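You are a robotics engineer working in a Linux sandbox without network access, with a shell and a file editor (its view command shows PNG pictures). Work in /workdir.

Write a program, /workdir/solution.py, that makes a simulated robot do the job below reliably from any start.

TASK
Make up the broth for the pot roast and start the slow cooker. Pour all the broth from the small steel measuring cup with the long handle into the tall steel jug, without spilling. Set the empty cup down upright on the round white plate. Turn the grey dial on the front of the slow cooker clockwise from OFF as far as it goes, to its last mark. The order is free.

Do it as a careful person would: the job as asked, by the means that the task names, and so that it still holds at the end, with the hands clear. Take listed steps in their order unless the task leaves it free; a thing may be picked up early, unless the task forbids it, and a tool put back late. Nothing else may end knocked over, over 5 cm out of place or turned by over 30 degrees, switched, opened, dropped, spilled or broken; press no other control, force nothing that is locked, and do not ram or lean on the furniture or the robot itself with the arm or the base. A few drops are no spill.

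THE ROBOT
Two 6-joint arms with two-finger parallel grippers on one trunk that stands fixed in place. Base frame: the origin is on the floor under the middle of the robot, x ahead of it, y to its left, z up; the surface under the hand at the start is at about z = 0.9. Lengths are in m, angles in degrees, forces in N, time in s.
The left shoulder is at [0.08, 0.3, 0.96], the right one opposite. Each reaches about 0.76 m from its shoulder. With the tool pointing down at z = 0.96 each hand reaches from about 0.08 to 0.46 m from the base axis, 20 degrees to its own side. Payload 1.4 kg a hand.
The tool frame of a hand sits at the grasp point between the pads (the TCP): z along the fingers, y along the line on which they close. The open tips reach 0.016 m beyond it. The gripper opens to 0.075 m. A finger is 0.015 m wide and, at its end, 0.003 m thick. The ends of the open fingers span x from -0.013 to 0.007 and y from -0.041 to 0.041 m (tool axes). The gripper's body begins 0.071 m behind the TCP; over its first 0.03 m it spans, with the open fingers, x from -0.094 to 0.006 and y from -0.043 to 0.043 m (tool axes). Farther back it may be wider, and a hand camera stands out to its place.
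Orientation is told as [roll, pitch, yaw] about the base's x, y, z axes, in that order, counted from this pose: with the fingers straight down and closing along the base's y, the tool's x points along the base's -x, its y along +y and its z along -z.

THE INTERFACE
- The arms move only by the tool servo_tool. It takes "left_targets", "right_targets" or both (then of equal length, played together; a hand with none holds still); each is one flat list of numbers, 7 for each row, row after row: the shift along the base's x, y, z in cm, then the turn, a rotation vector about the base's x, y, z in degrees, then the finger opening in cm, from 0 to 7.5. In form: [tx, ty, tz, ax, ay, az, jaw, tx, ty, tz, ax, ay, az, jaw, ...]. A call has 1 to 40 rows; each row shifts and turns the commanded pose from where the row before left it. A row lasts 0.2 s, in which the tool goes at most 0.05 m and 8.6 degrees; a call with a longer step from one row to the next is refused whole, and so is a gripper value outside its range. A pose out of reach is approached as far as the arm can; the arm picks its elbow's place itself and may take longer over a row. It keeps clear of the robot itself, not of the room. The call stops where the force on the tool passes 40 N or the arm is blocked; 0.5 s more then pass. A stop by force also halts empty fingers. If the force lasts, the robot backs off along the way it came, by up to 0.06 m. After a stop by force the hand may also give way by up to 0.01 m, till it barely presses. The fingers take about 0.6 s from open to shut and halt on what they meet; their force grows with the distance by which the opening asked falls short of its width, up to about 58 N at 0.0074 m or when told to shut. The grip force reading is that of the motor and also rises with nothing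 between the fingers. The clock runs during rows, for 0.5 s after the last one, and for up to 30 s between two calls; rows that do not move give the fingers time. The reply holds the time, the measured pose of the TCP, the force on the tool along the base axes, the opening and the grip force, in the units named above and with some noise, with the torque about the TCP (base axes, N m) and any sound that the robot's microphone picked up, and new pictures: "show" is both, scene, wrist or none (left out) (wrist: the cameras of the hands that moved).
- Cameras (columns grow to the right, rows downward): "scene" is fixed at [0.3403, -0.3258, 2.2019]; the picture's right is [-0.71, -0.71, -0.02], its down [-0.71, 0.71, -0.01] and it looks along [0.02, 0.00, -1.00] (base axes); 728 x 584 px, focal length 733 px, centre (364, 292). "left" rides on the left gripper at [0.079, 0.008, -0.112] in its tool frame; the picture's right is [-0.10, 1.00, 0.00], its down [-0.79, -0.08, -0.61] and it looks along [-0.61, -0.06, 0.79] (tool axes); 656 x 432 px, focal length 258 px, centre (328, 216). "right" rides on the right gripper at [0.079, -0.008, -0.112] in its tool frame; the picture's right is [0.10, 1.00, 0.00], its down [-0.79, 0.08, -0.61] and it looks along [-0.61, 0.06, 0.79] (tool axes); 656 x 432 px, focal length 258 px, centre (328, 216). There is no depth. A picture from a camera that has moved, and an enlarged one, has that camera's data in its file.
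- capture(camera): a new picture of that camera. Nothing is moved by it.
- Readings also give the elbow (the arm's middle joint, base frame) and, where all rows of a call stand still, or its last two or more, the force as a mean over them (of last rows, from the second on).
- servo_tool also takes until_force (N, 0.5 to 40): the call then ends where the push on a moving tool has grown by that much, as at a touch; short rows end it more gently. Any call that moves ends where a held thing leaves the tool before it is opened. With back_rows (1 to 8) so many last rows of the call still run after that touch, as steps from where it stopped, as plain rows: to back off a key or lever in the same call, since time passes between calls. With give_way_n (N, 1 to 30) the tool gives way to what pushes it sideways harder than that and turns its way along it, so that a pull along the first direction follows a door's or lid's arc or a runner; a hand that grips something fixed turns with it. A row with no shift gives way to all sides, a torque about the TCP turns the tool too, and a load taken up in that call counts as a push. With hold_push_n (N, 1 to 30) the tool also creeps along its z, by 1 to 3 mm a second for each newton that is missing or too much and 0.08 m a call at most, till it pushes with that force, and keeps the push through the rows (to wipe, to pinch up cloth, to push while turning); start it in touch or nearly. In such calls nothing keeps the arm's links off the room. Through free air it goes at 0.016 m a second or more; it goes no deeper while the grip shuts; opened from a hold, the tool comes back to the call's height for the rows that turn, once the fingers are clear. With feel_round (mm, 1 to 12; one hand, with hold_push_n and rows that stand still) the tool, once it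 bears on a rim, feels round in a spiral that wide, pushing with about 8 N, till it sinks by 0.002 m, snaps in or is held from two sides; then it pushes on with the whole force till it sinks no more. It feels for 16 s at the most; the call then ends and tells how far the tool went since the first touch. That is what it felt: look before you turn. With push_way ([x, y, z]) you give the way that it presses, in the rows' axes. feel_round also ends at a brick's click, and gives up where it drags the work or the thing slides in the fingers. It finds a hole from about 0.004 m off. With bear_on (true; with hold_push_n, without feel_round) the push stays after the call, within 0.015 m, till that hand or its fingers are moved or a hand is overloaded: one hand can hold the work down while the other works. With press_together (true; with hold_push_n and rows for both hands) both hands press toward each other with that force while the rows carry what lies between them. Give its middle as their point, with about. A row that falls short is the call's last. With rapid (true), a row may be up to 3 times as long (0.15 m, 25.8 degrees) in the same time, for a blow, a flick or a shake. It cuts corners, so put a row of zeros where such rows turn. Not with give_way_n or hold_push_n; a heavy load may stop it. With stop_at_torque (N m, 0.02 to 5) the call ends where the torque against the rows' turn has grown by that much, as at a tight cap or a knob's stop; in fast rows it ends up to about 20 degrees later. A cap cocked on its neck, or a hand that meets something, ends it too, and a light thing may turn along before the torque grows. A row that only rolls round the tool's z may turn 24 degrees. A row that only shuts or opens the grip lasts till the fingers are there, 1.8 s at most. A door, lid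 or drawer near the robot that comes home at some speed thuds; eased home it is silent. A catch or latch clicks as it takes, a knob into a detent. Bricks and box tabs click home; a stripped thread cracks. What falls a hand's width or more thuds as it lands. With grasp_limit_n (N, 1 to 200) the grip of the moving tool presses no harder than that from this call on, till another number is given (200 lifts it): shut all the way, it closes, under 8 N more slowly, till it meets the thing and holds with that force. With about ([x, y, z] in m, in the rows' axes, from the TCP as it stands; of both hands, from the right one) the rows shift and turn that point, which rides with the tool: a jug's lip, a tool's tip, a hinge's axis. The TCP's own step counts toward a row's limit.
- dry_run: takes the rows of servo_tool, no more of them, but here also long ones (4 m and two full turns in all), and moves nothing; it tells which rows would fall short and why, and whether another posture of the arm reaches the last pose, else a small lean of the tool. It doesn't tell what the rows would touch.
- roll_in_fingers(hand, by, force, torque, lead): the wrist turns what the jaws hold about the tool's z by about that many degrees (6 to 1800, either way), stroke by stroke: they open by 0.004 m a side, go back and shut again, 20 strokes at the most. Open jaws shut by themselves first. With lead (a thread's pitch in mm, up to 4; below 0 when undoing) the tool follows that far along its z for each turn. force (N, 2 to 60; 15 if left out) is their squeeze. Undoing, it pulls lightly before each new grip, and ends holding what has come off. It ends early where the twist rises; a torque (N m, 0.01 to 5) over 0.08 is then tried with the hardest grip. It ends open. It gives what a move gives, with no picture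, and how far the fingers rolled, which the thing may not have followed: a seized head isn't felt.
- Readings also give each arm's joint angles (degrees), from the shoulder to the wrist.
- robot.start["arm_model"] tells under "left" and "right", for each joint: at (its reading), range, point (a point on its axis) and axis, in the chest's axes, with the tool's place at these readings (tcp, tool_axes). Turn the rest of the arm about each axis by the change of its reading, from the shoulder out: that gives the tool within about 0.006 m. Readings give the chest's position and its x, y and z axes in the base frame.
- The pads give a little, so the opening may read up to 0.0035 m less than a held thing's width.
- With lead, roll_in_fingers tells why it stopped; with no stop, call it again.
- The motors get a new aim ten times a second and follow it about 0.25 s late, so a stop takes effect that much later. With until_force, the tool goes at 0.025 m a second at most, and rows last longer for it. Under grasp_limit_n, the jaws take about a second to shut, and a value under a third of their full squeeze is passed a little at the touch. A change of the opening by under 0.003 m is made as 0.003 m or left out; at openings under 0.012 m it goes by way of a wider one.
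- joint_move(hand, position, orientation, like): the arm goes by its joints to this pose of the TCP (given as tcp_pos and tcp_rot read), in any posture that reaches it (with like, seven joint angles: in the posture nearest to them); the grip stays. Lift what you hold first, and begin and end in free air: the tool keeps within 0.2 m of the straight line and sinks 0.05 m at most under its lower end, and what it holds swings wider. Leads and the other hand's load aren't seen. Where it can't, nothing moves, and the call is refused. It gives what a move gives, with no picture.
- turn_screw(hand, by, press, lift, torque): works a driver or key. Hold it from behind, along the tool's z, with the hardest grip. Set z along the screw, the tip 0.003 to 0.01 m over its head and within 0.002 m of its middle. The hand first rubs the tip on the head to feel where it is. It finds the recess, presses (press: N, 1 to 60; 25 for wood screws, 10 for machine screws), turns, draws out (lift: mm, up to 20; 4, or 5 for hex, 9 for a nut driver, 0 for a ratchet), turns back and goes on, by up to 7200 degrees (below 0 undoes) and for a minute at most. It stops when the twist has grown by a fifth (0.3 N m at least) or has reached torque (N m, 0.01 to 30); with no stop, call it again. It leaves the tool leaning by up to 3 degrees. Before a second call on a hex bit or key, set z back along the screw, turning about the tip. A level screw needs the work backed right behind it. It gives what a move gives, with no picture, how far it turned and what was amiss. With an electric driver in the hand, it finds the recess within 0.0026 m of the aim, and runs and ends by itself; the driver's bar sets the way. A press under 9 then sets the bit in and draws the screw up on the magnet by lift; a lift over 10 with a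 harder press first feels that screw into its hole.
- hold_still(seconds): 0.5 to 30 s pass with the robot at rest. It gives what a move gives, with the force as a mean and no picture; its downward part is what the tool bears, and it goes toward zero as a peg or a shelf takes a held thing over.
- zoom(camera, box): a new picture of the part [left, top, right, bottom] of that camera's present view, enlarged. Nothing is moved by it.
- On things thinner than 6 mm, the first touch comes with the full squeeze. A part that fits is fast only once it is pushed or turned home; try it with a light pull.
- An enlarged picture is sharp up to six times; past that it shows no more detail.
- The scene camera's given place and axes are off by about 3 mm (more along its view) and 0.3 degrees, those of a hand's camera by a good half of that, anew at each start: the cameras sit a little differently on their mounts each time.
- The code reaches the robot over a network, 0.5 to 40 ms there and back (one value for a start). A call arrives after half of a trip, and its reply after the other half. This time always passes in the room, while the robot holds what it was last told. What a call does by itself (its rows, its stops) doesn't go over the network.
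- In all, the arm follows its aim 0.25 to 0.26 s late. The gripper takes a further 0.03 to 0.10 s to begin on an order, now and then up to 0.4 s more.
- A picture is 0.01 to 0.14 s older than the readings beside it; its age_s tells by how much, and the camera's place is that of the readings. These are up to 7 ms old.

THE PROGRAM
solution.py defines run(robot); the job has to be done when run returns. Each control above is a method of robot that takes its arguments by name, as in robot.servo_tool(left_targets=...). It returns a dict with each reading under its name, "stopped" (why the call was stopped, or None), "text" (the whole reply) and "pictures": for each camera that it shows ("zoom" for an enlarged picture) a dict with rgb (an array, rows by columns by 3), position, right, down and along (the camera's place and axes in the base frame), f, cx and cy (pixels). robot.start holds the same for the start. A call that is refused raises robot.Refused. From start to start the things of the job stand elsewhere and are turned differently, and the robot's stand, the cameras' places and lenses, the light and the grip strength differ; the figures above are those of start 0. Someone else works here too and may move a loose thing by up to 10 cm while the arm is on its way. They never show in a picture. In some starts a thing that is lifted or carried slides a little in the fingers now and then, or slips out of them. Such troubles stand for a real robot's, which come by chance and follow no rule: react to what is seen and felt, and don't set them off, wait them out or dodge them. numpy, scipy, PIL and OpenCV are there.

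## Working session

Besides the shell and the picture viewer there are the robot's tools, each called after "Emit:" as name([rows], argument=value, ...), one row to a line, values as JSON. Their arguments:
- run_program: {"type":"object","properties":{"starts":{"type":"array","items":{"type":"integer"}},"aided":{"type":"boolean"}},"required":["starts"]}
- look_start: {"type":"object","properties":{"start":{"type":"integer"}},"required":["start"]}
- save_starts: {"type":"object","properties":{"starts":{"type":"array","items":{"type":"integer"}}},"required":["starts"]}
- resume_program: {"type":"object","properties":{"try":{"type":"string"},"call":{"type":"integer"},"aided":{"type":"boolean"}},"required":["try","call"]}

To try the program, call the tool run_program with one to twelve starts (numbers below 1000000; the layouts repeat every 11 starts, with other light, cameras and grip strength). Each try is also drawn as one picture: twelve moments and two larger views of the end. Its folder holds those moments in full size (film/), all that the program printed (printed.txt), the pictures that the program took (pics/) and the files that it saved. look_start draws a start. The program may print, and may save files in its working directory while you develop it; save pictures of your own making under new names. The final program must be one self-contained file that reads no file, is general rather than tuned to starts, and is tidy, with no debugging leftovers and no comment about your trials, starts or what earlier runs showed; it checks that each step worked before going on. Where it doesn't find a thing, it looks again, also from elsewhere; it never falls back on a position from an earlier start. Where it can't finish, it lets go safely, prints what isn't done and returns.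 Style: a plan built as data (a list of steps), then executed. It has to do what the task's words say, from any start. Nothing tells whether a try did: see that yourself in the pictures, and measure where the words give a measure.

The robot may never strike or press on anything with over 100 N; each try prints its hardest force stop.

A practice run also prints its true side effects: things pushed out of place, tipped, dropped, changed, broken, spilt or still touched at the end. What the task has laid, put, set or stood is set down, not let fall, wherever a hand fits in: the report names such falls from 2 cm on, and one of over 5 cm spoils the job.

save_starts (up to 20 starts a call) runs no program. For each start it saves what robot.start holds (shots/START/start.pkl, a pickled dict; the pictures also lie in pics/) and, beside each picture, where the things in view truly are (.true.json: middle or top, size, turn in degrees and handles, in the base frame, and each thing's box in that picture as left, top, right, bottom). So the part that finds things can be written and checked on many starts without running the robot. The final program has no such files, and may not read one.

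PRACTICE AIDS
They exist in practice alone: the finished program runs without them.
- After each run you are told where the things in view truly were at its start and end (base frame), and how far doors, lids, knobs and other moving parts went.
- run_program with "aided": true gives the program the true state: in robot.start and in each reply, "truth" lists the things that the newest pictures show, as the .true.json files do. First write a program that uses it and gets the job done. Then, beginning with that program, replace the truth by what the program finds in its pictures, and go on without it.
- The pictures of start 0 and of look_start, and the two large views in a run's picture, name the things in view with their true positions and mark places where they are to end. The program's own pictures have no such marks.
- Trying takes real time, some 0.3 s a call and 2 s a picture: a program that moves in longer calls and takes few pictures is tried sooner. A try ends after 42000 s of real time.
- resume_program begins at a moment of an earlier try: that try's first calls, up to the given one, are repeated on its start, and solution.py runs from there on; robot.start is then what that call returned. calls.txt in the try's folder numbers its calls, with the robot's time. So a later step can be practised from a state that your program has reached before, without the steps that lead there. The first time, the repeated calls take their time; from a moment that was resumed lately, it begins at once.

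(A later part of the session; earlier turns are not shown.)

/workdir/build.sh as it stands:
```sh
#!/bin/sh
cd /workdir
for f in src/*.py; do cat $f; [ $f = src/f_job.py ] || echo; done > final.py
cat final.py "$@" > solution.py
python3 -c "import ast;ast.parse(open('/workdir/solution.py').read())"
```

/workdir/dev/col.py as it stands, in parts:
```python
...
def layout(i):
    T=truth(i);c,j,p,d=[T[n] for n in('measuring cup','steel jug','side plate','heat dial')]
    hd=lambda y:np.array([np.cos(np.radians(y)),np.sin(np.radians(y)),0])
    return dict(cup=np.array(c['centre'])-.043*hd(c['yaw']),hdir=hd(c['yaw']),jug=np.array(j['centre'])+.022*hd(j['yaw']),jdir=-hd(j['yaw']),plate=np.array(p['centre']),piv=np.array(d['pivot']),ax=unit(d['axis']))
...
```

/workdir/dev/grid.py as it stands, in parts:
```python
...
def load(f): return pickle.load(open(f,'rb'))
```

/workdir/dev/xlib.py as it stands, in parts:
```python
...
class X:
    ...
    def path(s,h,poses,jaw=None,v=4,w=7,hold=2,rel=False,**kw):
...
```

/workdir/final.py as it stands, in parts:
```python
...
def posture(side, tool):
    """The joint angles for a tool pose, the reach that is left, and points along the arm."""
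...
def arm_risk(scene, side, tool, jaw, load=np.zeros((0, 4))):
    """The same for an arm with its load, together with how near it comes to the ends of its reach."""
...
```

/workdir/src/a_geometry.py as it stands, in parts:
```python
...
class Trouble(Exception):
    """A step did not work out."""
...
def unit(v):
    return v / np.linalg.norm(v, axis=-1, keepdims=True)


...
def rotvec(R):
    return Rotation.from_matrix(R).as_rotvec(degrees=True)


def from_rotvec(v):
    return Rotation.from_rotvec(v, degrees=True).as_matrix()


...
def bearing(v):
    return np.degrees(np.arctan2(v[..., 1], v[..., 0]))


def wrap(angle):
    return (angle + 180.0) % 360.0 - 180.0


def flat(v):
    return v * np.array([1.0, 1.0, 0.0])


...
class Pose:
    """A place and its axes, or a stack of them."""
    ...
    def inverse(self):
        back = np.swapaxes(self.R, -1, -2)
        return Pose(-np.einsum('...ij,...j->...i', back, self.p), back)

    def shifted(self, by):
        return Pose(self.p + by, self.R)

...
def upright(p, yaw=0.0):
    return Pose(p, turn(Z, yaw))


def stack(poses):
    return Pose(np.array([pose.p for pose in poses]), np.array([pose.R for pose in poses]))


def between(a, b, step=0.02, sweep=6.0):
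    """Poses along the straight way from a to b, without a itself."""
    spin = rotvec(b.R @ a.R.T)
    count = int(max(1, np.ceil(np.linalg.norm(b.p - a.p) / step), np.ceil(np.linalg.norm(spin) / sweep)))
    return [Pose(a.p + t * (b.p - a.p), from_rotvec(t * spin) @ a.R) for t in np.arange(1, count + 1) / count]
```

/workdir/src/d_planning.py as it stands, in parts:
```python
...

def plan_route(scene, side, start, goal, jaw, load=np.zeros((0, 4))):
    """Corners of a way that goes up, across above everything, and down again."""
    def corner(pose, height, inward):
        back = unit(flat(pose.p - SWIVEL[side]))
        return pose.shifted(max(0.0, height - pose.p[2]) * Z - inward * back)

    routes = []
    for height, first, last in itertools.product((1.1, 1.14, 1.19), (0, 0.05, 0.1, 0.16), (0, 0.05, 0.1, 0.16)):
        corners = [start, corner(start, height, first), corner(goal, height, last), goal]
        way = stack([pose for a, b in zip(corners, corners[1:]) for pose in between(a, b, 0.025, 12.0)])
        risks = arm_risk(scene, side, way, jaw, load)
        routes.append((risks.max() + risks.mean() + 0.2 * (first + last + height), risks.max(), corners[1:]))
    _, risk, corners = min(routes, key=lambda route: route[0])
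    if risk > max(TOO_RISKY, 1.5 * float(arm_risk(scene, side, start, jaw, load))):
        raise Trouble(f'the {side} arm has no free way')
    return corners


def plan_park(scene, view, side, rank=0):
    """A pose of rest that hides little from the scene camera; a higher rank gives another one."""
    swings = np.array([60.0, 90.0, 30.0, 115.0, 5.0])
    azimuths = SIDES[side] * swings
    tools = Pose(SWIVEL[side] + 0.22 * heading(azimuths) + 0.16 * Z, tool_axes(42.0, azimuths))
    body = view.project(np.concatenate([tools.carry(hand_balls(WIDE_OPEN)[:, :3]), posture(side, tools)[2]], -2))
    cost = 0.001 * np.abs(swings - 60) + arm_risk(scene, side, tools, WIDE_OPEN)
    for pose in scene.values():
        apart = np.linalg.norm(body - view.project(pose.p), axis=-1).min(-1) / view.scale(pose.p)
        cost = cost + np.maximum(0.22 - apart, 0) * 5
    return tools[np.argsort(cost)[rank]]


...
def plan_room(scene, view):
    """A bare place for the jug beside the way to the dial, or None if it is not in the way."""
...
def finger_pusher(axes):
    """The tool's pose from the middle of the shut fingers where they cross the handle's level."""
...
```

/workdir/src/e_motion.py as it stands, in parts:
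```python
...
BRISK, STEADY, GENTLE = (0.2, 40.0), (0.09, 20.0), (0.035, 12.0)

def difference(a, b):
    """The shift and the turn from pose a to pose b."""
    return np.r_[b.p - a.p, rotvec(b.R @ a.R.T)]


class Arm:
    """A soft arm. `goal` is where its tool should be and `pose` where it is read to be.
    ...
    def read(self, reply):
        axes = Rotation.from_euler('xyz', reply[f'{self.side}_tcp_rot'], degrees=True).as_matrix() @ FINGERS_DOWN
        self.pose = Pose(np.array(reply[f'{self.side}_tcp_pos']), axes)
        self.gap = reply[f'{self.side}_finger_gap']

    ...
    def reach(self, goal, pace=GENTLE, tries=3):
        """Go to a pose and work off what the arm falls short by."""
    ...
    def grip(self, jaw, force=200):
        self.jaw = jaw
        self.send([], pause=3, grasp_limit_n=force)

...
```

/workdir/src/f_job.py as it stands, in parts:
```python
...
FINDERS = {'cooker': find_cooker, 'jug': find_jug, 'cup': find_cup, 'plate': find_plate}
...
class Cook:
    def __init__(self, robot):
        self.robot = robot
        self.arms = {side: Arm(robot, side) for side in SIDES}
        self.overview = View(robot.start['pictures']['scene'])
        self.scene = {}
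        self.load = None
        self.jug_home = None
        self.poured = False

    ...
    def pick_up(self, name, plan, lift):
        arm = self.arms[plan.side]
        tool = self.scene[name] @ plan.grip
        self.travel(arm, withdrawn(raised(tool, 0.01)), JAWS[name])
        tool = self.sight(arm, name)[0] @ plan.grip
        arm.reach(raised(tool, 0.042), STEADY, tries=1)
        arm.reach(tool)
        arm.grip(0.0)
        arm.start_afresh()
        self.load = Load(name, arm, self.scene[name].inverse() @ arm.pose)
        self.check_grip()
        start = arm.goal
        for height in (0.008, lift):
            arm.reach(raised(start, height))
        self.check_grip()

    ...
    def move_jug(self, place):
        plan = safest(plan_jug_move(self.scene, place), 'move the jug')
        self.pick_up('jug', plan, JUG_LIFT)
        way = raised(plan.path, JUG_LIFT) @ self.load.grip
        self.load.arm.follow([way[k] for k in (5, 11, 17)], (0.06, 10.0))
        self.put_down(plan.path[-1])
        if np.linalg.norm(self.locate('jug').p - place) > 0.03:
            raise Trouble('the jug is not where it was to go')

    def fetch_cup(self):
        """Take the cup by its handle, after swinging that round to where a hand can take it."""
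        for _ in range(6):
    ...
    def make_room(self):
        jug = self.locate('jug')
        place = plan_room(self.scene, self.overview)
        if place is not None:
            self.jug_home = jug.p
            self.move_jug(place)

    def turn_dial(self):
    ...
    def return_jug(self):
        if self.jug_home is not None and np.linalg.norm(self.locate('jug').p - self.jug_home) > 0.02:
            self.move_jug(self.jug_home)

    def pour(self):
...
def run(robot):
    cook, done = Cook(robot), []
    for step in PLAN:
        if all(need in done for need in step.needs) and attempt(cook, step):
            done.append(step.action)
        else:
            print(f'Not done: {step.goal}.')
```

```bash
cd /workdir && python3 - <<'E'
import re
p='src/a_geometry.py';s=open(p).read()
old=s[s.index('def between('):]
new='''def between(a, b, pivot, step=0.035, sweep=7.5):
    """Poses along the way from a to b that swings round an upright axis, without a itself."""
    first, last = (float(bearing(pose.p - pivot)) for pose in (a, b))
    near, far = upright(pivot, first).inverse() @ a, upright(pivot, last).inverse() @ b
    swing, spin = wrap(last - first), rotvec(far.R @ near.R.T)
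    length = np.hypot(np.linalg.norm(far.p - near.p), np.radians(swing) * (near.p[0] + far.p[0]) / 2)
    count = int(np.ceil(max(1, length / step, np.linalg.norm(spin + swing * Z) / sweep)))
    return [upright(pivot, first + t * swing) @ Pose(near.p + t * (far.p - near.p), from_rotvec(t * spin) @ near.R)
            for t in np.arange(1, count + 1) / count]
'''
open(p,'w').write(s.replace(old,new))
p='src/d_planning.py';s=open(p).read()
old=s[s.index('def plan_route('):s.index('def plan_park(')]
new='''def plan_route(scene, side, start, goal, jaw, load=np.zeros((0, 4))):
    """Poses along a way that goes up, across above everything, and down again."""
    def corner(pose, height, inward):
        back = unit(flat(pose.p - SWIVEL[side]))
        return pose.shifted(max(0.0, height - pose.p[2]) * Z - inward * back)

    routes = []
    for height, first, last in itertools.product((1.1, 1.14, 1.19), (0, 0.05, 0.1, 0.16), (0, 0.05, 0.1, 0.16)):
        corners = [start, corner(start, height, first), corner(goal, height, last), goal]
        way = [pose for a, b in zip(corners, corners[1:]) if np.abs(difference(a, b)).max() > 1e-6
               for pose in between(a, b, SWIVEL[side])] or [goal]
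        risks = arm_risk(scene, side, stack(way), jaw, load)
        routes.append((risks.max() + risks.mean() + 0.2 * (first + last + height), risks.max(), way))
    _, risk, way = min(routes, key=lambda route: route[0])
    if risk > max(TOO_RISKY, 1.5 * float(arm_risk(scene, side, start, jaw, load))):
        raise Trouble(f'the {side} arm has no free way')
    return way


'''
open(p,'w').write(s.replace(old,new))
p='src/e_motion.py';s=open(p).read()
d='''def difference(a, b):
    """The shift and the turn from pose a to pose b."""
    return np.r_[b.p - a.p, rotvec(b.R @ a.R.T)]


'''
open(p,'w').write(s.replace(d,''))
p='src/a_geometry.py';s=open(p).read()
open(p,'w').write(s.replace('def between(',d+'def between('))
p='src/f_job.py';s=open(p).read()
s=s.replace("        self.jug_home = None\n","        self.homes = {}\n")
s=s.replace("""        arm.reach(tool)
        arm.grip(0.0)
""","""        arm.reach(tool)
        self.homes.setdefault(name, self.scene[name])
        arm.grip(0.0)
""")
s=s.replace("""        jug = self.locate('jug')
        place = plan_room(self.scene, self.overview)
        if place is not None:
            self.jug_home = jug.p
            self.move_jug(place)
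""","""        self.locate('jug')
        place = plan_room(self.scene, self.overview)
        if place is not None:
            self.move_jug(place)
""")
s=s.replace("""        if self.jug_home is not None and np.linalg.norm(self.locate('jug').p - self.jug_home) > 0.02:
            self.move_jug(self.jug_home)
""","""        if 'jug' in self.homes and np.linalg.norm(self.locate('jug').p - self.homes['jug'].p) > 0.02:
            self.move_jug(self.homes['jug'].p)
""")
open(p,'w').write(s)
E
cat > dev/fake.py <<'E'
"""Offline run of the whole plan with ideal arms and true poses, to test the planners."""
import sys,time,pickle,io,contextlib;sys.path.insert(0,'/workdir/dev')
from col import layout
import glob
for f in sorted(glob.glob('/workdir/src/*.py')): exec(open(f).read())
np.set_printoptions(suppress=True,precision=3,linewidth=160)
def scene_of(i):
    L=layout(i%11);ck=upright(L['piv'],bearing(L['ax']))
    return dict(cooker=ck,dial=ck,jug=upright(np.r_[L['jug'][:2],1.027],bearing(L['jdir'])),cup=upright(np.r_[L['cup'][:2],.951],bearing(L['hdir'])),plate=upright(np.r_[L['plate'][:2],.92]))
W={}
class FakeRobot:
    class Refused(Exception): pass
    def __init__(s,i): s.start=pickle.load(open(f'/workdir/shots/{i}/start.pkl','rb'))
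def note(x): W['notes'].append(x)
def send(self,moves,pace=GENTLE,pause=0,**o):
    for m in moves:
        self.pose=Pose(self.pose.p+m[:3],from_rotvec(m[3:])@self.pose.R)
        W['time']+=.2*np.ceil(max(np.linalg.norm(m[:3])/pace[0],np.linalg.norm(m[3:])/pace[1],1e-6)/.2)
        a,slack,_=posture(self.side,self.pose);sp=np.minimum(a-JOINT_LOW,JOINT_HIGH-a)
        if slack<-.003 or sp.min()<-2: W['bad'].add(f"{W['what']}:{'slack' if slack<-.003 else 'q%d'%(sp.argmin()+1)}")
    W['time']+=.5+.2*pause
    self.gap=self.jaw or W['gap']
Arm.send=send
Arm.set_down=lambda s,g:s.reach(g)
Cook.capture=lambda s,c:s.overview
Cook.close_up=lambda s,p,r:s.overview
def locate(s,n): s.scene[n]=W['S'][n];return s.scene[n]
Cook.locate=locate
Cook.sight=lambda s,a,n:(s.scene[n],None)
Cook.line_up=lambda s,*a:np.zeros(3)
for n in FINDERS: FINDERS[n]=lambda v,**k:None
find_rim=lambda *a:None
is_broth=lambda c:np.zeros(len(c),bool)
clutter=lambda *a:0.
def dial_angle(v,c): W['dial']=-W['dial'];return W['dial'],2.
def wrapm(name,before=None,after=None):
    f=getattr(Cook,name)
    def g(s,*a,**k):
        W['what']=name
        if before: before(s,*a)
        r=f(s,*a,**k)
        if after: after(s,*a)
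        return r
    setattr(Cook,name,g)
lean_of=lambda R: round(float(np.degrees(np.arccos(-R[2,2]))))
def b_pick(s,name,plan,*a): W['gap']={'jug':.005,'cup':.0175}[name];note(f"{name}:{plan.side[0]} r{plan.risk:.2f} l{lean_of(plan.grip.R)}")
wrapm('pick_up',b_pick)
def b_put(s,pose): W['S'][s.load.name]=pose
wrapm('put_down',b_put)
def a_swing(s,st):
    cup=W['S']['cup'];a=bearing(st.path.p-cup.p);sense=np.sign(wrap(a[-1]-a[-2]))
    tool=st.path[-1];mid=(tool@finger_pusher(tool.R).inverse()).p
    new=bearing(mid-cup.p)+sense*14
    note(f"swing:{st.side[0]} r{st.risk:.2f} {cup.yaw:.0f}>{wrap(new):.0f}");W['S']['cup']=upright(cup.p,new)
wrapm('swing_handle',None,a_swing)
wrapm('rest_cup',lambda s:note('rest'))
wrapm('travel');wrapm('let_go')
_pd=plan_dial
def plan_dial(S): W['gap']=.011;return _pd(S)
_pp=safest
def safest(o,what):
    r=_pp(o,what)
    if what in('pour',): note(f'{what}: r{r.risk:.2f}')
    if what=='reach the dial': W['dr']=r.risk
    return r
def trial(i,S):
    W.update(S=dict(S),time=0,notes=[],bad=set(),dial=60.,gap=0,what='',dr=0);t=time.time();out=io.StringIO()
    with contextlib.redirect_stdout(out): run(FakeRobot(i))
    msgs=list(dict.fromkeys(out.getvalue().splitlines()))
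    print(i,' | '.join(W['notes'][:12]),f"dial r{W['dr']:.2f} T{W['time']:.0f} cpu{time.time()-t:.0f}",W['bad'] or '',*['\n     !! '+m for m in msgs],flush=True)
    return not any(m.startswith('Not done') for m in msgs)
if __name__=='__main__':
    for i in map(int,sys.argv[1:] or range(11)): trial(i,scene_of(i))
E
python3 dev/fake.py
```

```text
0 jug:r r0.28 l35 | jug:r r0.28 l35 | swing:r r0.09 -95>-155 | cup:r r0.30 l55 | pour: r0.30 dial r0.36 T144 cpu6 
1 jug:r r0.27 l48 | jug:r r0.27 l48 | cup:l r0.13 l58 | pour: r0.11 dial r0.36 T133 cpu3 
2 jug:r r0.24 l42 | jug:r r0.24 l42 | cup:r r0.20 l55 | pour: r0.20 dial r0.36 T130 cpu3 
3 jug:r r0.28 l54 | jug:r r0.28 l54 | swing:l r0.51 -92>-162 | cup:l r0.13 l58 | pour: r0.12 dial r0.72 T164 cpu6 
4 jug:r r0.69 l60 | jug:r r0.69 l60 | swing:l r0.38 86>141 | swing:l r0.04 141>-169 | cup:r r0.10 l55 | pour: r0.10 | rest | cup:l r0.15 l50 dial r0.57 T217 cpu8 
5 jug:r r0.28 l54 | jug:r r0.28 l54 | swing:r r0.31 5>75 | swing:l r0.13 75>175 | cup:r r0.06 l55 | pour: r0.06 | rest | cup:l r0.15 l50 dial r0.57 T218 cpu9 
6 jug:r r0.24 l42 | jug:r r0.24 l42 | cup:l r0.05 l55 | pour: r0.05 dial r0.36 T131 cpu3 
7 jug:r r0.30 l60 | jug:r r0.30 l60 | swing:l r0.14 -3>-58 | swing:l r0.12 -58>-118 | cup:r r0.05 l55 | pour: r0.03 | rest | cup:l r0.15 l50 dial r0.72 T212 cpu10 
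8 jug:r r0.29 l60 | jug:r r0.29 l60 | swing:l r0.22 107>137 | cup:l r0.13 l58 | pour: r0.08 dial r0.72 T164 cpu4 
9 jug:r r0.28 l54 | jug:r r0.28 l54 | cup:r r0.10 l55 | pour: r0.10 dial r0.54 T134 cpu3 
10 jug:r r0.28 l54 | jug:r r0.28 l54 | swing:r r1.49 -85>-165 | cup:r r0.16 l55 | pour: r0.16 dial r0.57 T165 cpu5 
```

```bash
cd /workdir && ./build.sh dev/trace.py
```

```text
(no output)
```

Emit:
run_program(starts=[6,9], aided=true)

```text
start 6: the program ran to its end; ended at 357 s after 250 calls; force stops 0; side effects: none; picture: runs/013_start6/film.png
truly, at the start (base frame, m): measuring cup middle [0.517, 0.063, 0.926], turned 175.0 degrees; steel jug middle [0.48, -0.133, 0.964], turned 52.0 degrees; side plate middle [0.461, 0.28, 0.91], turned -90.0 degrees; heat dial middle [0.686, -0.205, 0.972], turned to -60.0 degrees (shut -60.0, open 60.0); top drawer unit drawer middle [0.612, 0.362, 0.779], slid to 0.0 (shut 0.0, open 0.475); red potato middle [0.654, 0.385, 0.939], turned -45.0 degrees; clear key middle [0.695, -0.308, 0.963], slid to -0.0 (shut 0.0, open 0.002); timer key middle [0.695, -0.269, 0.963], slid to -0.0 (shut 0.0, open 0.002); bay leaf middle [0.666, 0.135, 0.905], turned -86.0 degrees; right pantry cupboard door middle [0.414, -0.399, 0.511], turned to 0.0 degrees (shut 0.0, open 108.0); second drawer unit drawer middle [0.612, 0.362, 0.635], slid to 0.0 (shut 0.0, open 0.475); red potato middle [0.669, 0.482, 0.939], turned -61.0 degrees; herb dish middle [0.681, 0.135, 0.909], turned -90.0 degrees; bay leaf middle [0.695, 0.135, 0.905], turned -95.0 degrees; kitchen timer middle [0.731, 0.26, 0.917], turned -78.0 degrees; dial middle [0.731, 0.26, 0.948], turned to 0.0 degrees (shut 0.0, open 355.0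)
truly, at the end (base frame, m): measuring cup middle [0.435, 0.284, 0.932], turned 177.0 degrees; steel jug middle [0.481, -0.133, 0.964], turned 43.0 degrees; side plate middle [0.461, 0.28, 0.91], turned -90.0 degrees; heat dial middle [0.686, -0.205, 0.972], turned to 59.9 degrees (shut -60.0, open 60.0)
truly, parts that move: heat dial turns from -60 (shut) to 60 (open) degrees: -60 at the start, -60 to 60 on the way, 59.9 at the end; top drawer unit drawer slides from 0 (shut) to 475 (open) mm: 0 at the start, 0 to 0 on the way, 0 at the end; clear key slides from 0 (shut) to 2 (open) mm: -0 at the start, -0 to -0 on the way, -0 at the end; timer key slides from 0 (shut) to 2 (open) mm: -0 at the start, -0 to -0 on the way, -0 at the end; right pantry cupboard door turns from 0 (shut) to 108 (open) degrees: 0 at the start, 0 to 0 on the way, 0 at the end; second drawer unit drawer slides from 0 (shut) to 475 (open) mm: 0 at the start, 0 to 0 on the way, 0 at the end; dial turns from 0 (shut) to 355 (open) degrees: 0 at the start, 0 to 0 on the way, 0 at the end; left pantry cupboard door turns from 0 (shut) to 108 (open) degrees: 0 at the start, 0 to 0 on the way, 0 at the end
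Trying to set the empty cup on the plate: the cup does not stand on the plate.

start 9: the program ran to its end; ended at 91 s after 71 calls; force stops 0; side effects: broth jug was pushed out of place; picture: runs/013_start9/film.png
truly, at the start (base frame, m): measuring cup middle [0.574, -0.009, 0.926], turned -151.0 degrees; steel jug middle [0.649, -0.313, 0.964], turned 167.0 degrees; side plate middle [0.553, 0.18, 0.91], turned -90.0 degrees; heat dial middle [0.786, -0.305, 0.972], turned to -60.0 degrees (shut -60.0, open 60.0); top drawer unit drawer middle [0.712, 0.262, 0.779], slid to 0.0 (shut 0.0, open 0.475); red potato middle [0.746, 0.285, 0.939], turned -45.0 degrees; red potato middle [0.761, 0.382, 0.939], turned -61.0 degrees; second drawer unit drawer middle [0.712, 0.262, 0.635], slid to 0.0 (shut 0.0, open 0.475); left pantry cupboard door middle [0.514, -0.201, 0.511], turned to 0.0 degrees (shut 0.0, open 108.0); timer key middle [0.795, -0.369, 0.963], slid to -0.0 (shut 0.0, open 0.002); clear key middle [0.795, -0.408, 0.963], slid to -0.0 (shut 0.0, open 0.002); wooden board middle [0.808, 0.415, 0.911], turned -87.0 degrees; red potato middle [0.821, 0.29, 0.941], turned 16.0 degrees; red potato middle [0.824, 0.371, 0.936], turned -72.0 degrees; right pantry cupboard door middle [0.514, -0.499, 0.511], turned to 0.0 degrees (shut 0.0, open 108.0)
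truly, at the end (base frame, m): measuring cup middle [0.574, -0.009, 0.926], turned -151.0 degrees; steel jug middle [0.611, -0.552, 0.964], turned 169.0 degrees; side plate middle [0.553, 0.18, 0.91], turned -90.0 degrees; heat dial middle [0.786, -0.305, 0.972], turned to 60.0 degrees (shut -60.0, open 60.0)
truly, parts that move: heat dial turns from -60 (shut) to 60 (open) degrees: -60 at the start, -60 to 60 on the way, 60 at the end; top drawer unit drawer slides from 0 (shut) to 475 (open) mm: 0 at the start, 0 to 0 on the way, 0 at the end; second drawer unit drawer slides from 0 (shut) to 475 (open) mm: 0 at the start, 0 to 0 on the way, 0 at the end; left pantry cupboard door turns from 0 (shut) to 108 (open) degrees: 0 at the start, 0 to 0 on the way, 0 at the end; timer key slides from 0 (shut) to 2 (open) mm: -0 at the start, -0 to -0 on the way, -0 at the end; clear key slides from 0 (shut) to 2 (open) mm: -0 at the start, -0 to -0 on the way, -0 at the end; right pantry cupboard door turns from 0 (shut) to 108 (open) degrees: 0 at the start, 0 to 0 on the way, 0 at the end
Trying to make room in front of the dial: the jug is not where it was to go.
Trying to make room in front of the dial: there is no safe way to move the jug aside.
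Trying to put the jug back: there is no safe way to move the jug.
Trying to put the jug back: there is no safe way to move the jug.
Trying to put the jug back: there is no safe way to move the jug.
Trying to put the jug back: there is no safe way to move the jug.
Not done: put the jug back.
Trying to pour the broth into the jug: there is no safe way to take the cup where it has to go.
Trying to pour the broth into the jug: there is no safe way to take the cup where it has to go.
Trying to pour the broth into the jug: there is no safe way to take the cup where it has to go.
Trying to pour the broth into the jug: there is no safe way to take the cup where it has to go.
Not done: pour the broth into the jug.
Not done: set the empty cup on the plate.
```

View /workdir/runs/013_start6/film.png

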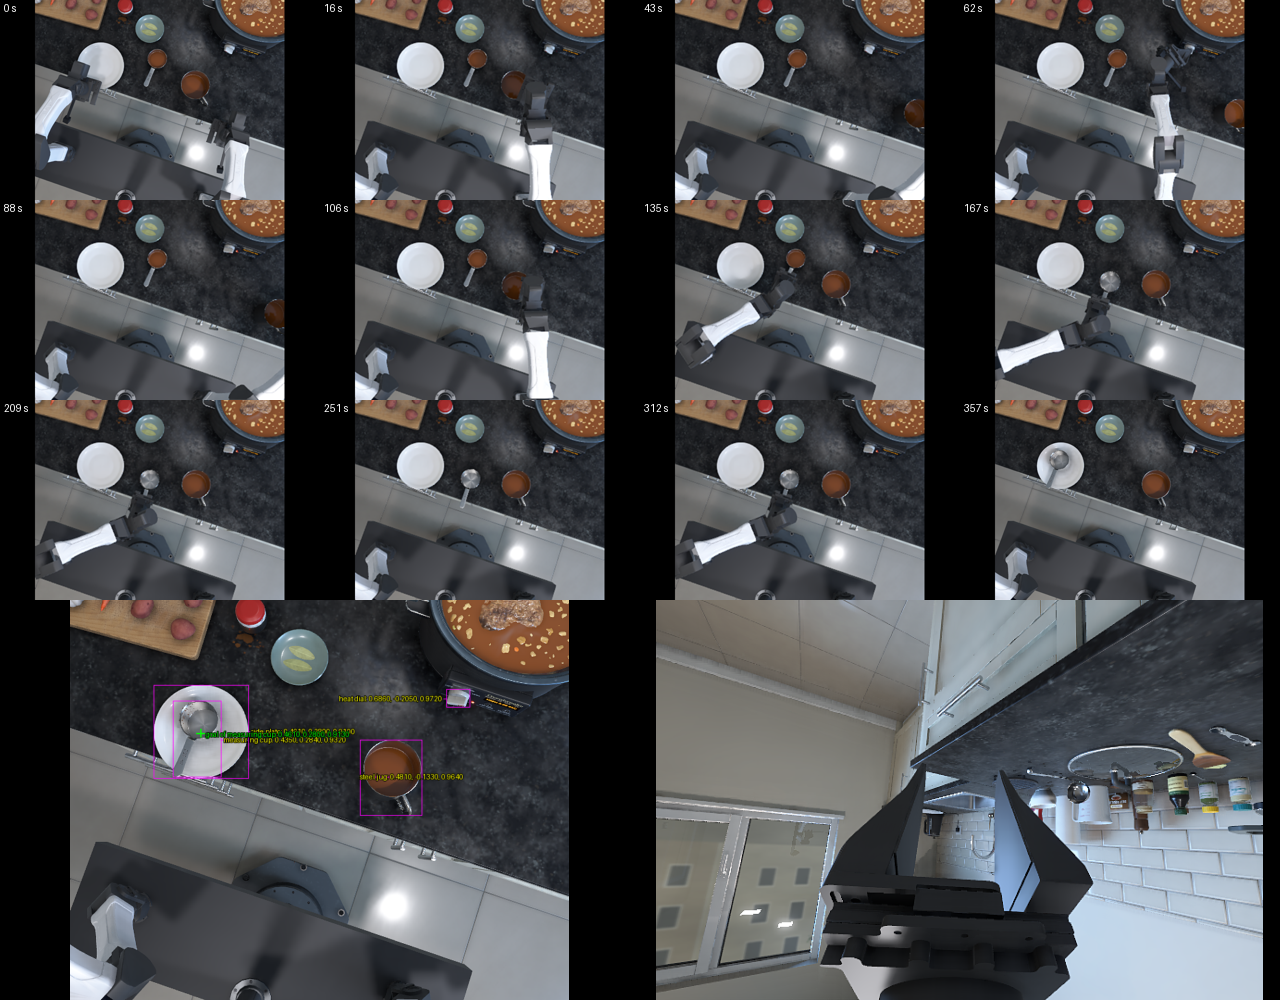

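```bash
cd /workdir && sed -n '/STEP pour/,$p' runs/013_start6/trace.txt | grep -v -E ' (park|travel)$' | sed 's/ jug (\[[^)]*)//; s/ dial [-0-9.]*$//' | cut -c1-150 | head -130
```

```text
 120.7 STEP pour the broth into the jug
 120.7 locate jug
 120.7    pic p16_sz # 86 cup ([0.517, 0.063, 0.926], 175.0, 0)
 120.7    jug [ 0.497 -0.12   1.027] yaw -136 merit 0.58
 120.7 locate plate
 120.7    pic p17_sz # 87 cup ([0.517, 0.063, 0.926], 175.0, 0)
 120.7    plate [0.467 0.28  0.92 ] yaw 2 merit 0.54
 120.7 locate cup
 120.7    pic p18_sz # 88 cup ([0.517, 0.063, 0.926], 175.0, 0)
 120.7    cup [0.562 0.058 0.951] yaw 175 merit 0.88
 120.7    safest take the cup where it has to go: left risk 0.05 cost 0.34 lean 55 at [ 0.078  0.    -0.007]
 120.7 pick_up cup 0.035
 120.7 travel 0.055
 128.0     l # 89 24 [0.455 0.068 1.013] err [3. 0. 1.] [ 0.4 -0.3 -1. ] gap 0.0551 0.1 F [2.7, -1.3, 2.7] [0.06, 0.1, -0.05] 
 128.0    pic p19_l # 90 cup ([0.517, 0.063, 0.926], 175.0, 0)
 128.0    sight merit 0.63 shift [ -1.309  14.174 -17.707] turn [4.7 1.8 0.1]
 129.5     l # 91 3 [0.483 0.081 0.972] err [-0.  2.  1.] [ 0.1 -0.3 -0.5] gap 0.0551 0.1 F [-3.8, 1.3, 0.5] [0.07, 0.07, 0.07] 
 131.4     l # 92 7 [0.486 0.078 0.935] err [ 3. -1.  6.] [-0.4 -1.  -0.6] gap 0.0551 0.0 F [-1.3, -0.6, 2.6] [0.04, 0.08, 0.02] 
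 132.1     l # 93 1 [0.484 0.079 0.929] err [ 1.  0. -1.] [ 0.2 -0.1 -0.4] gap 0.0551 0.1 F [0.2, 0.0, 1.0] [-0.01, 0.02, 0.02] 
 133.6     l # 94 3 [0.484 0.078 0.928] err [ 1. -1. -1.] [-0.1 -0.1 -0.5] gap 0.0173 53.0 F [0.5, -0.7, 2.7] [0.03, 0.06, -0.04] 
 134.6     l # 95 2 [0.484 0.078 0.929] err [-0.  0. -8.] [ 0.1  0.1 -0. ] gap 0.0173 53.1 F [-3.4, 2.6, -1.8] [0.03, -0.18, -0.02] 
 135.5     l # 96 2 [0.482 0.079 0.931] err [-2.  1. -5.] [0.7 1.  0. ] gap 0.0173 53.2 F [0.1, 1.1, -3.3] [-0.01, -0.12, 0.02] 
 136.2     l # 97 1 [0.481 0.079 0.931] err [-2.  1. -5.] [0.7 1.1 0. ] gap 0.0173 52.7 F [0.9, 0.2, -3.2] [-0.05, -0.07, -0.07] 
 136.9     l # 98 1 [0.481 0.081 0.933] err [-3.  2. -4.] [ 0.7  1.2 -0. ] gap 0.0173 52.9 F [7.5, -5.4, -1.8] [0.08, 0.15, -0.05] 
 138.2     l # 99 4 [0.478 0.083 0.953] err [ -6.   4. -11.] [ 1.2  2.  -0.1] gap 0.0173 52.8 F [-0.1, 0.1, -4.8] [0.0, 0.08, 0.05] 
 139.2     l # 100 2 [0.483 0.079 0.963] err [-1.  1. -1.] [ 0.2  0.6 -0. ] gap 0.0173 53.1 F [-2.7, 2.3, -4.5] [-0.04, 0.1, 0.02] 
 139.2    safest pour: left risk 0.03 cost 0.12 lean 53 at [ 0.08  -0.014 -0.023]
 144.3     l # 101 22 [ 0.416 -0.109  1.075] err [ 6. -0. -1.] [0.4 0.8 0.3] gap 0.0175 52.2 F [3.6, -5.2, 1.2] [0.17, 0.18, 0.05] 
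 145.0     l # 102 1 [ 0.416 -0.109  1.075] err [ 5. -0. -1.] [0.4 0.8 0.3] gap 0.0175 52.9 F [3.4, -4.3, 0.2] [0.12, 0.18, 0.01] 
 145.7     l # 103 1 [ 0.411 -0.11   1.077] err [ 0. -1.  2.] [-0.5  0.  -0.1] gap 0.0175 53.0 F [6.0, -8.5, 4.0] [0.1, 0.19, -0.01] 
 145.7    pic p20_sz # 104 cup ([0.433, -0.138, 1.071], 149.0, 4)
 145.7    jug [ 0.497 -0.118  1.027] yaw -136 merit 0.35
 145.7    find_rim [ 0.472 -0.161  1.1  ] yaw 1 merit 0.72
 145.7    line_up [0. 0. 0.]
 146.7     l # 105 1 [ 0.411 -0.11   1.077] err [ 0. -1.  2.] [-0.5  0.1 -0.1] gap 0.0175 53.1 F [3.2, -4.3, -0.1] [0.1, 0.18, -0.02] 
 154.5     l # 106 36 [ 0.422 -0.134  1.099] err [ 4. -3. 20.] [-0.1  2.2  4. ] gap 0.0173 53.1 F [0.0, 1.2, 1.1] [0.12, 0.05, -0.05] 
 161.2     l # 107 31 [ 0.411 -0.11   1.098] err [ 0. -0. 22.] [-3.4 -2.1 -0.3] gap 0.0167 53.2 F [-2.5, 4.6, -3.6] [-0.08, 0.02, -0.05] 
 161.2    pic p21_sz # 108 cup ([0.428, -0.135, 1.097], 149.0, 2)
 161.2    find_rim [ 0.464 -0.156  1.126] yaw 3 merit 0.58
 161.2 STEP set the empty cup on the plate
 161.2 locate plate
 161.2    pic p22_sz # 109 cup ([0.428, -0.135, 1.097], 149.0, 2)
 161.2    plate [0.467 0.28  0.92 ] yaw 1 merit 0.54
 161.2 rest_cup
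 161.2    safest set the cup down: left risk 0.22 cost 0.29 lean 53 at [ 0.08  -0.014 -0.023]
 166.8     l # 110 22 [0.386 0.064 0.989] err [-1. -3. 25.] [-1.5 -3.7 -0.7] gap 0.0167 53.3 F [-0.6, -0.5, 2.7] [0.08, 0.15, -0.08] 
 166.8 put_down
 168.0     l # 111 3 [0.387 0.064 0.969] err [-0. -3. 25.] [-1.4 -3.6 -0.7] gap 0.0167 53.1 F [-0.3, -0.6, 2.3] [0.08, 0.11, -0.01] 
 169.3     l # 112 4 [0.389 0.069 0.946] err [2. 1. 1.] [ 0.2 -0.5  0.2] gap 0.0167 53.1 F [0.4, -0.2, -0.5] [0.04, 0.04, 0.0] 
 170.4     l # 113 3 [0.386 0.069 0.935] err [-1.  2.  1.] [ 0.8 -0.   0.1] gap 0.0167 53.3 F [-0.3, -0.4, 2.9] [0.0, 0.05, -0.05] 
 171.3     l # 114 1 [0.389 0.068 0.933] err [2. 1. 4.] [ 0.3 -0.7  0.6] gap 0.0167 53.4 F [-2.8, 2.8, 1.6] [-0.03, -0.16, -0.04] 
 172.0     l # 115 1 [0.391 0.066 0.932] err [ 4. -1.  8.] [ 0.  -1.3  0.6] gap 0.0167 53.2 F [-0.9, 2.4, 3.0] [0.1, -0.11, -0.04] 
 172.8     l # 116 1 [0.393 0.066 0.93 ] err [ 6. -2. 10.] [-0.3 -1.9  0.8] gap 0.0167 52.5 F [-0.8, 0.7, 4.2] [0.07, -0.13, -0.05] 
 173.5     l # 117 1 [0.394 0.064 0.929] err [ 8. -3. 14.] [-0.5 -2.6  1.2] gap 0.0167 53.6 F [-0.9, 0.4, 4.4] [0.1, -0.12, -0.01] 
 174.2     l # 118 1 [0.394 0.065 0.929] err [ 8. -3.  9.] [-0.5 -2.6  1.2] gap 0.0167 52.4 F [-0.7, 0.7, 1.4] [0.0, -0.16, 0.02] 
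 174.2 let_go
 175.7     l # 119 3 [0.387 0.069 0.919] err [-0.  2. -1.] [ 1.  -0.   0.6] gap 0.0548 0.0 F [-0.3, 1.6, -0.6] [-0.01, -0.07, -0.03] 
 177.4     l # 120 6 [0.353 0.069 0.988] err [ -1.   2. -10.] [ 1.   1.4 -0.4] gap 0.0548 0.0 F [1.5, 0.6, -3.3] [-0.1, 0.0, -0.08] 
 182.3     l # 121 21 [0.17  0.49  1.123] err [ 0. -0.  3.] [ 0.3 -0.6  0.9] gap 0.0548 0.1 F [1.7, 0.2, -0.2] [0.03, -0.04, 0.09] 
 182.3 locate cup
 182.3    pic p23_sz # 122 cup ([0.419, 0.055, 0.926], -180.0, 0)
 182.3    cup [0.465 0.053 0.951] yaw 179 merit 0.59
 182.3    safest take the cup where it has to go: left risk 0.15 cost 0.17 lean 50 at [ 0.078  0.    -0.007]
 182.3 pick_up cup 0.035
 182.3 travel 0.055
 187.8     l # 123 22 [0.356 0.052 1.016] err [-0. -2.  1.] [ 0.5  0.1 -0.8] gap 0.0548 0.1 F [3.1, -3.7, 2.9] [0.08, 0.11, -0.02] 
 187.8    pic p24_l # 124 cup ([0.419, 0.055, 0.926], -180.0, 0)
 187.8    sight merit 0.62 shift [ -2.538  19.026 -13.168] turn [6.9 2.1 1.5]
 189.2     l # 125 3 [0.382 0.069 0.983] err [-2. -3.  7.] [-0.7 -0.5 -1. ] gap 0.0548 0.1 F [-1.6, -0.3, 0.4] [0.02, 0.06, 0.03] 
 190.2     l # 126 2 [0.383 0.071 0.975] err [-1. -1. -1.] [ 0.2  0.  -0.4] gap 0.0548 0.0 F [-0.8, 0.3, 1.3] [0.06, 0.06, -0.07] 
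 192.1     l # 127 7 [0.385 0.071 0.933] err [ 1. -1. -0.] [ 0.2  0.  -0.2] gap 0.0548 0.0 F [-0.5, -1.5, 1.8] [0.01, 0.04, -0.05] 
 193.4     l # 128 3 [0.385 0.071 0.933] err [ 1.  0. -1.] [ 0.3 -0.1  0. ] gap 0.0173 53.0 F [-0.2, 0.5, 2.1] [0.06, 0.02, -0.07] 
 194.3     l # 129 2 [0.384 0.073 0.934] err [-1.  2. -8.] [0.6 0.5 0. ] gap 0.0173 53.1 F [-0.7, 1.6, -2.3] [-0.04, -0.06, -0.02] 
 195.2     l # 130 2 [0.382 0.074 0.936] err [-3.  3. -5.] [1.1 1.2 0. ] gap 0.0173 52.9 F [-0.7, 1.1, -3.3] [0.01, 0.02, -0.01] 
 196.0     l # 131 1 [0.384 0.072 0.939] err [-1.  0. -2.] [0.2 0.5 0. ] gap 0.0173 53.1 F [0.6, -0.2, -4.5] [0.01, 0.05, -0.03] 
 196.7     l # 132 1 [0.386 0.07  0.944] err [ 1. -1.  2.] [-0.5 -0.2 -0.1] gap 0.0173 52.9 F [-0.1, -0.7, -2.0] [0.01, 0.01, 0.04] 
 198.0     l # 133 4 [0.386 0.07  0.968] err [ 1. -1. -0.] [-0.6 -0.3 -0.1] gap 0.0173 52.7 F [-2.4, 3.3, -4.6] [-0.06, -0.05, 0.03] 
 198.0 locate plate
 198.0    pic p25_sz # 134 cup ([0.419, 0.06, 0.961], -178.0, 1)
 198.0    plate [0.467 0.28  0.92 ] yaw 1 merit 0.54
 198.0 rest_cup
 198.0    safest set the cup down: left risk 0.15 cost 0.22 lean 48 at [ 0.08  -0.018 -0.018]
 202.5     l # 135 17 [0.389 0.069 0.978] err [ 3. -3. 10.] [-1.3 -1.2  0.3] gap 0.0173 52.9 F [0.7, -1.6, 1.5] [0.05, 0.06, 0.05] 
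 202.5 put_down
 203.6     l # 136 3 [0.389 0.069 0.961] err [ 2. -2. 12.] [-1.5 -1.3  0.3] gap 0.0173 53.0 F [0.8, -1.0, 0.9] [0.06, 0.06, 0.07] 
 204.6     l # 137 2 [0.387 0.071 0.95 ] err [ 1. -1.  1.] [-0.3 -0.4  0.2] gap 0.0173 52.9 F [-0.5, 0.3, 2.0] [0.01, 0.04, 0.09] 
 205.5     l # 138 2 [0.386 0.072 0.94 ] err [-0.  1.  1.] [ 0.1 -0.1  0.1] gap 0.0173 53.1 F [0.5, -3.5, 2.3] [0.06, 0.06, -0.03] 
 206.2     l # 139 1 [0.388 0.071 0.938] err [ 2. -0.  4.] [-0.5 -0.7  0.3] gap 0.0173 53.2 F [1.3, -2.7, 2.9] [0.11, -0.05, 0.05] 
 206.9     l # 140 1 [0.39  0.071 0.937] err [ 3. -1.  7.] [-0.8 -1.3  0.5] gap 0.0173 53.2 F [-1.6, 1.1, 3.5] [0.04, -0.06, -0.02] 
 207.6     l # 141 1 [0.392 0.069 0.935] err [ 5. -2. 10.] [-1.1 -2.1  0.7] gap 0.0173 53.4 F [-0.8, -0.4, 4.7] [0.11, -0.14, -0.01] 
 208.3     l # 142 1 [0.393 0.069 0.933] err [ 7. -2. 14.] [-1.3 -2.7  0.7] gap 0.0173 53.0 F [-0.7, 0.2, 5.3] [0.11, -0.15, -0.01] 
 209.1     l # 143 1 [0.393 0.069 0.933] err [ 7. -2.  8.] [-1.3 -2.7  0.6] gap 0.0173 53.1 F [-1.5, 2.8, -0.2] [0.07, -0.19, 0.02] 
 209.1 let_go
 210.4     l # 144 3 [0.388 0.073 0.926] err [2. 1. 1.] [-0.2 -0.7  0.4] gap 0.0551 0.1 F [-1.5, 1.2, 0.4] [0.03, -0.08, 0.06] 
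 212.1     l # 145 6 [0.357 0.07  0.996] err [ -1.   1. -12.] [ 1.   1.8 -0.3] gap 0.0551 0.0 F [1.9, -0.2, -2.0] [-0.04, 0.03, -0.08] 
 216.8     l # 146 20 [0.17  0.492 1.127] err [-0.  1.  7.] [ 0.5 -0.8  1.1] gap 0.0551 0.0 F [0.8, -0.3, -1.7] [0.05, -0.04, 0.08] 
 216.8 locate cup
 216.8    pic p26_sz # 147 cup ([0.424, 0.058, 0.926], -178.0, 0)
 216.8    cup [0.47  0.058 0.951] yaw -179 merit 0.60
 216.8    safest take the cup where it has to go: left risk 0.15 cost 0.17 lean 50 at [ 0.078  0.    -0.007]
 216.8 pick_up cup 0.035
 216.8 travel 0.055
 222.3     l # 148 22 [0.363 0.053 1.014] err [ 2. -3. -1.] [ 0.1  0.4 -0.7] gap 0.0551 0.0 F [4.5, -5.0, 3.3] [0.09, 0.08, -0.02] 
 222.3    pic p27_l # 149 cup ([0.424, 0.058, 0.926], -178.0, 0)
 222.3    sight merit 0.61 shift [ -2.882  18.031 -14.785] turn [4.6 3.3 0.9]
 223.7     l # 150 3 [0.388 0.072 0.98 ] err [-0. -2.  5.] [-0.2 -0.3 -0.4] gap 0.0551 0.0 F [-2.5, 1.2, 1.0] [0.05, 0.02, 0.08] 
 224.4     l # 151 1 [0.389 0.073 0.976] err [ 0. -1.  1.] [-0.1 -0.2 -0.2] gap 0.0551 0.0 F [0.2, -0.6, 1.9] [0.04, 0.01, 0.05] 
 226.3     l # 152 7 [0.389 0.073 0.934] err [ 1. -1.  1.] [-0.  -0.1 -0.2] gap 0.0551 0.2 F [0.0, -0.4, 1.7] [0.01, 0.07, -0.01] 
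 227.9     l # 153 3 [0.389 0.073 0.933] err [ 1. -0. -1.] [ 0.1  0.1 -0.1] gap 0.0173 53.1 F [-0.7, -0.3, 2.0] [0.09, 0.05, -0.01] 
 228.8     l # 154 2 [0.389 0.074 0.933] err [-1.  1. -7.] [ 0.2  0.3 -0.1] gap 0.0173 53.0 F [-1.4, 1.8, -1.8] [0.01, -0.13, 0.0] 
 229.7     l # 155 2 [0.386 0.076 0.936] err [-3.  2. -5.] [ 0.9  1.  -0.1] gap 0.0173 53.3 F [-0.5, 0.0, -1.2] [0.0, 0.04, 0.02] 
 230.4     l # 156 1 [0.388 0.074 0.939] err [-2.  0. -2.] [ 0.3  0.6 -0.2] gap 0.0173 53.3 F [1.4, -1.1, -2.0] [0.04, 0.1, 0.05] 
 231.2     l # 157 1 [0.388 0.074 0.939] err [-1.  0. -2.] [ 0.2  0.4 -0.1] gap 0.0173 52.9 F [-0.1, -0.4, -2.5] [0.0, 0.1, -0.02] 
 232.5     l # 158 4 [0.39  0.072 0.967] err [ 1. -2. -1.] [-0.1  0.1 -0.1] gap 0.0173 53.0 F [0.2, 0.5, -3.5] [-0.07, 0.0, -0.01] 
 232.5 locate plate
 232.5    pic p28_sz # 159 cup ([0.424, 0.063, 0.96], -178.0, 0)
 232.5    plate [0.467 0.28  0.92 ] yaw 1 merit 0.55
 232.5 rest_cup
 232.5    safest set the cup down: left risk 0.15 cost 0.22 lean 47 at [ 0.08  -0.017 -0.018]
 236.9     l # 160 17 [0.389 0.069 0.978] err [ 3. -2. 10.] [-1.  -0.9  0.2] gap 0.0173 52.8 F [2.7, -4.7, 2.5] [0.1, 0.11, 0.01] 
 236.9 put_down
 238.1     l # 161 3 [0.389 0.07  0.961] err [ 3. -1. 12.] [-1.2 -1.   0.3] gap 0.0173 52.7 F [-0.4, 0.0, 1.1] [0.05, 0.06, 0.08] 
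 239.0     l # 162 2 [0.386 0.071 0.948] err [ 0. -0. -1.] [-0.3 -0.2 -0.1] gap 0.0173 52.6 F [-0.2, -0.1, 2.0] [0.08, 0.05, 0.04] 
 240.0     l # 163 2 [0.385 0.074 0.936] err [-1.  3. -3.] [0.4 0.7 0. ] gap 0.0173 52.7 F [-2.3, 3.0, -0.5] [0.03, 0.0, 0.0] 
 240.7     l # 164 1 [0.385 0.073 0.933] err [-1.  2. -1.] [ 0.2  0.6 -0.1] gap 0.0173 52.6 F [0.2, 0.7, 1.7] [0.05, 0.07, 0.01] 
 241.4     l # 165 1 [0.387 0.071 0.932] err [1. 0. 4.] [-0.3 -0.1 -0. ] gap 0.0173 52.8 F [-0.3, 0.4, 2.0] [0.05, 0.04, -0.01] 
 242.2     l # 166 1 [0.39  0.07  0.931] err [ 4. -1.  8.] [-0.8 -1.   0.3] gap 0.0173 53.5 F [-1.8, 0.4, 2.7] [0.05, 0.02, 0.01] 
 242.9     l # 167 1 [0.392 0.069 0.93 ] err [ 6. -2. 12.] [-1.4 -1.9  0.3] gap 0.0173 53.0 F [-0.6, -0.2, 5.2] [0.02, 0.0, -0.01] 
 243.6     l # 168 1 [0.392 0.069 0.93 ] err [ 6. -2.  6.] [-1.4 -1.9  0.3] gap 0.0173 52.7 F [-1.1, 2.6, 0.9] [-0.06, -0.15, 0.04] 
 243.6 let_go
```

```bash
cd /workdir && sed -n '/STEP find/,/STEP turn/p' runs/013_start9/trace.txt | grep -v -E ' (park|travel)$' | sed 's/ cup (\[[^)]*)//; s/ dial [-0-9.]*$//' | cut -c1-130 | grep -v ' gap ' ; python3 -c "
import pickle
d=pickle.load(open('runs/013_start6/p20_sz.pkl','rb'))
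for t in d['truth']: print(t)
" | head -5 | cut -c1-600; sed -n '/ 3[0-9][0-9]\.. /p' runs/013_start6/trace.txt | grep -v -E ' (park|travel)$' | grep -v ' gap ' | sed 's/ jug (\[[^)]*)//; s/ dial [-0-9.]*$//' | tail -22 | cut -c1-130
```

```text
   9.3 STEP find the cooker, jug, cup and plate
   9.3    pic p01_s # 5 jug ([0.649, -0.313, 0.964], 167.0, 0)
   9.3    cooker [ 0.797 -0.302  0.972] yaw 0 merit 0.30
   9.3 locate cooker
   9.3    pic p02_sz # 6 jug ([0.649, -0.313, 0.964], 167.0, 0)
   9.3    cooker [ 0.798 -0.302  0.972] yaw 0 merit 0.32
   9.3    jug [ 0.631 -0.305  1.027] yaw -12 merit 0.64
   9.3 locate jug
   9.3    pic p03_sz # 7 jug ([0.649, -0.313, 0.964], 167.0, 0)
   9.3    jug [ 0.63  -0.305  1.027] yaw -12 merit 0.57
   9.3    cup [0.616 0.019 0.951] yaw -150 merit 0.82
   9.3 locate cup
   9.3    pic p04_sz # 8 jug ([0.649, -0.313, 0.964], 167.0, 0)
   9.3    cup [0.614 0.017 0.951] yaw -152 merit 0.88
   9.3    plate [0.556 0.188 0.92 ] yaw 2 merit 0.58
   9.3 locate plate
   9.3    pic p05_sz # 9 jug ([0.649, -0.313, 0.964], 167.0, 0)
   9.3    plate [0.558 0.19  0.92 ] yaw 3 merit 0.45
   9.3 STEP make room in front of the dial
   9.3 locate jug
   9.3    pic p06_sz # 10 jug ([0.649, -0.313, 0.964], 167.0, 0)
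   9.3    jug [ 0.63  -0.305  1.027] yaw -12 merit 0.57
   9.3    safest reach the dial: right risk 0.60 cost 0.60 lean 70 at [-0.028 -0.     0.003]
   9.3    safest move the jug aside: right risk 0.28 cost 1.02 lean 54 at [-0.001  0.053 -0.012]
   9.3    safest move the jug: right risk 0.28 cost 0.32 lean 54 at [-0.001  0.053 -0.012]
   9.3 pick_up jug 0.018
   9.3 travel 0.045
  16.9    pic p07_r # 12 jug ([0.649, -0.313, 0.964], 167.0, 0)
  16.9    sight merit 0.56 shift [-2.684 -1.849 -5.271] turn [-1.6  2.8  1. ]
  36.1 put_down
  43.9 let_go
  51.0 locate jug
  51.0    pic p08_sz # 38 jug ([0.611, -0.552, 0.964], 169.0, 0)
  51.0    jug [ 0.7   -0.414  1.027] yaw -164 merit 0.00
  51.0 recover
  51.0 locate jug
  51.0    pic p09_sz # 39 jug ([0.611, -0.552, 0.964], 169.0, 0)
  51.0    jug [ 0.778 -0.373  1.027] yaw -60 merit 0.01
  51.0    safest reach the dial: right risk 0.60 cost 0.60 lean 70 at [-0.028 -0.     0.003]
  51.0   TROUBLE safest there is no safe way to move the jug aside
  51.0 recover
  51.0 locate jug
  51.0    pic p10_sz # 40 jug ([0.611, -0.552, 0.964], 169.0, 0)
  51.0    jug [ 0.9   -0.372  1.027] yaw 66 merit 0.08
  51.0    safest reach the dial: right risk 0.60 cost 0.60 lean 70 at [-0.028 -0.     0.003]
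  51.0 STEP turn the dial to its last mark
{'name': 'measuring cup', 'centre': [0.433, -0.138, 1.071], 'size': [0.165, 0.078, 0.052], 'yaw': 149.0, 'tilt': 4, 'foot_top_z': [1.038, 1.103], 'handles': [[0.393, -0.114, 1.098]]}
{'name': 'steel jug', 'centre': [0.481, -0.133, 0.964], 'size': [0.151, 0.107, 0.128], 'yaw': 43.0, 'tilt': 0, 'foot_top_z': [0.9, 1.028], 'handles': [[0.43, -0.18, 0.976]]}
{'name': 'side plate', 'centre': [0.461, 0.28, 0.91], 'size': [0.2, 0.197, 0.02], 'yaw': -90.0, 'tilt': 0, 'foot_top_z': [0.9, 0.92]}
{'name': 'heat dial', 'centre': [0.686, -0.205, 0.972], 'handles': [[0.678, -0.205, 0.972]], 'moves': 'turns', 'axis': [1.0, 0.0, 0.0], 'pivot': [0.694, -0.205, 0.972], 'now': 59.9, 'shut_open': [-60.0, 60.0]}
{'name': 'timer key', 'centre': [0.695, -0.269, 0.963], 'handles': [[0.694, -0.269, 0.963]], 'moves': 'slides', 'axis': [1.0, 0.0, 0.0], 'now': -0.0, 'shut_open': [0.0, 0.002]}
 320.0    cup [0.47  0.058 0.951] yaw 180 merit 0.59
 320.0    safest take the cup where it has to go: left risk 0.15 cost 0.17 lean 50 at [ 0.078  0.    -0.007]
 320.0 pick_up cup 0.035
 320.0 travel 0.055
 325.6    pic p36_l # 223 cup ([0.425, 0.059, 0.926], -179.0, 0)
 325.6    sight merit 0.60 shift [ -1.239  17.585 -14.879] turn [4.3 2.9 0.8]
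 335.5 locate plate
 335.5    pic p37_sz # 233 cup ([0.426, 0.062, 0.959], -179.0, 0)
 335.5    plate [0.467 0.28  0.92 ] yaw 2 merit 0.55
 343.8    pic p38_sz # 237 cup ([0.426, 0.297, 0.972], 178.0, 3)
 343.8    plate [0.467 0.28  0.92 ] yaw 2 merit 0.48
 343.8    find_rim [0.473 0.295 0.992] yaw -0 merit 0.62
 343.8    line_up [0.006 0.015 0.   ]
 343.8 put_down
 350.8 let_go
 356.9 locate cup
 356.9    pic p39_sz # 249 cup ([0.435, 0.284, 0.932], 177.0, 0)
 356.9    cup [0.483 0.282 0.951] yaw 176 merit 0.45
 356.9 locate plate
 356.9    pic p40_sz # 250 cup ([0.435, 0.284, 0.932], 177.0, 0)
 356.9    plate [0.467 0.28  0.92 ] yaw 2 merit 0.52
 356.9 STEP take the hands clear
```

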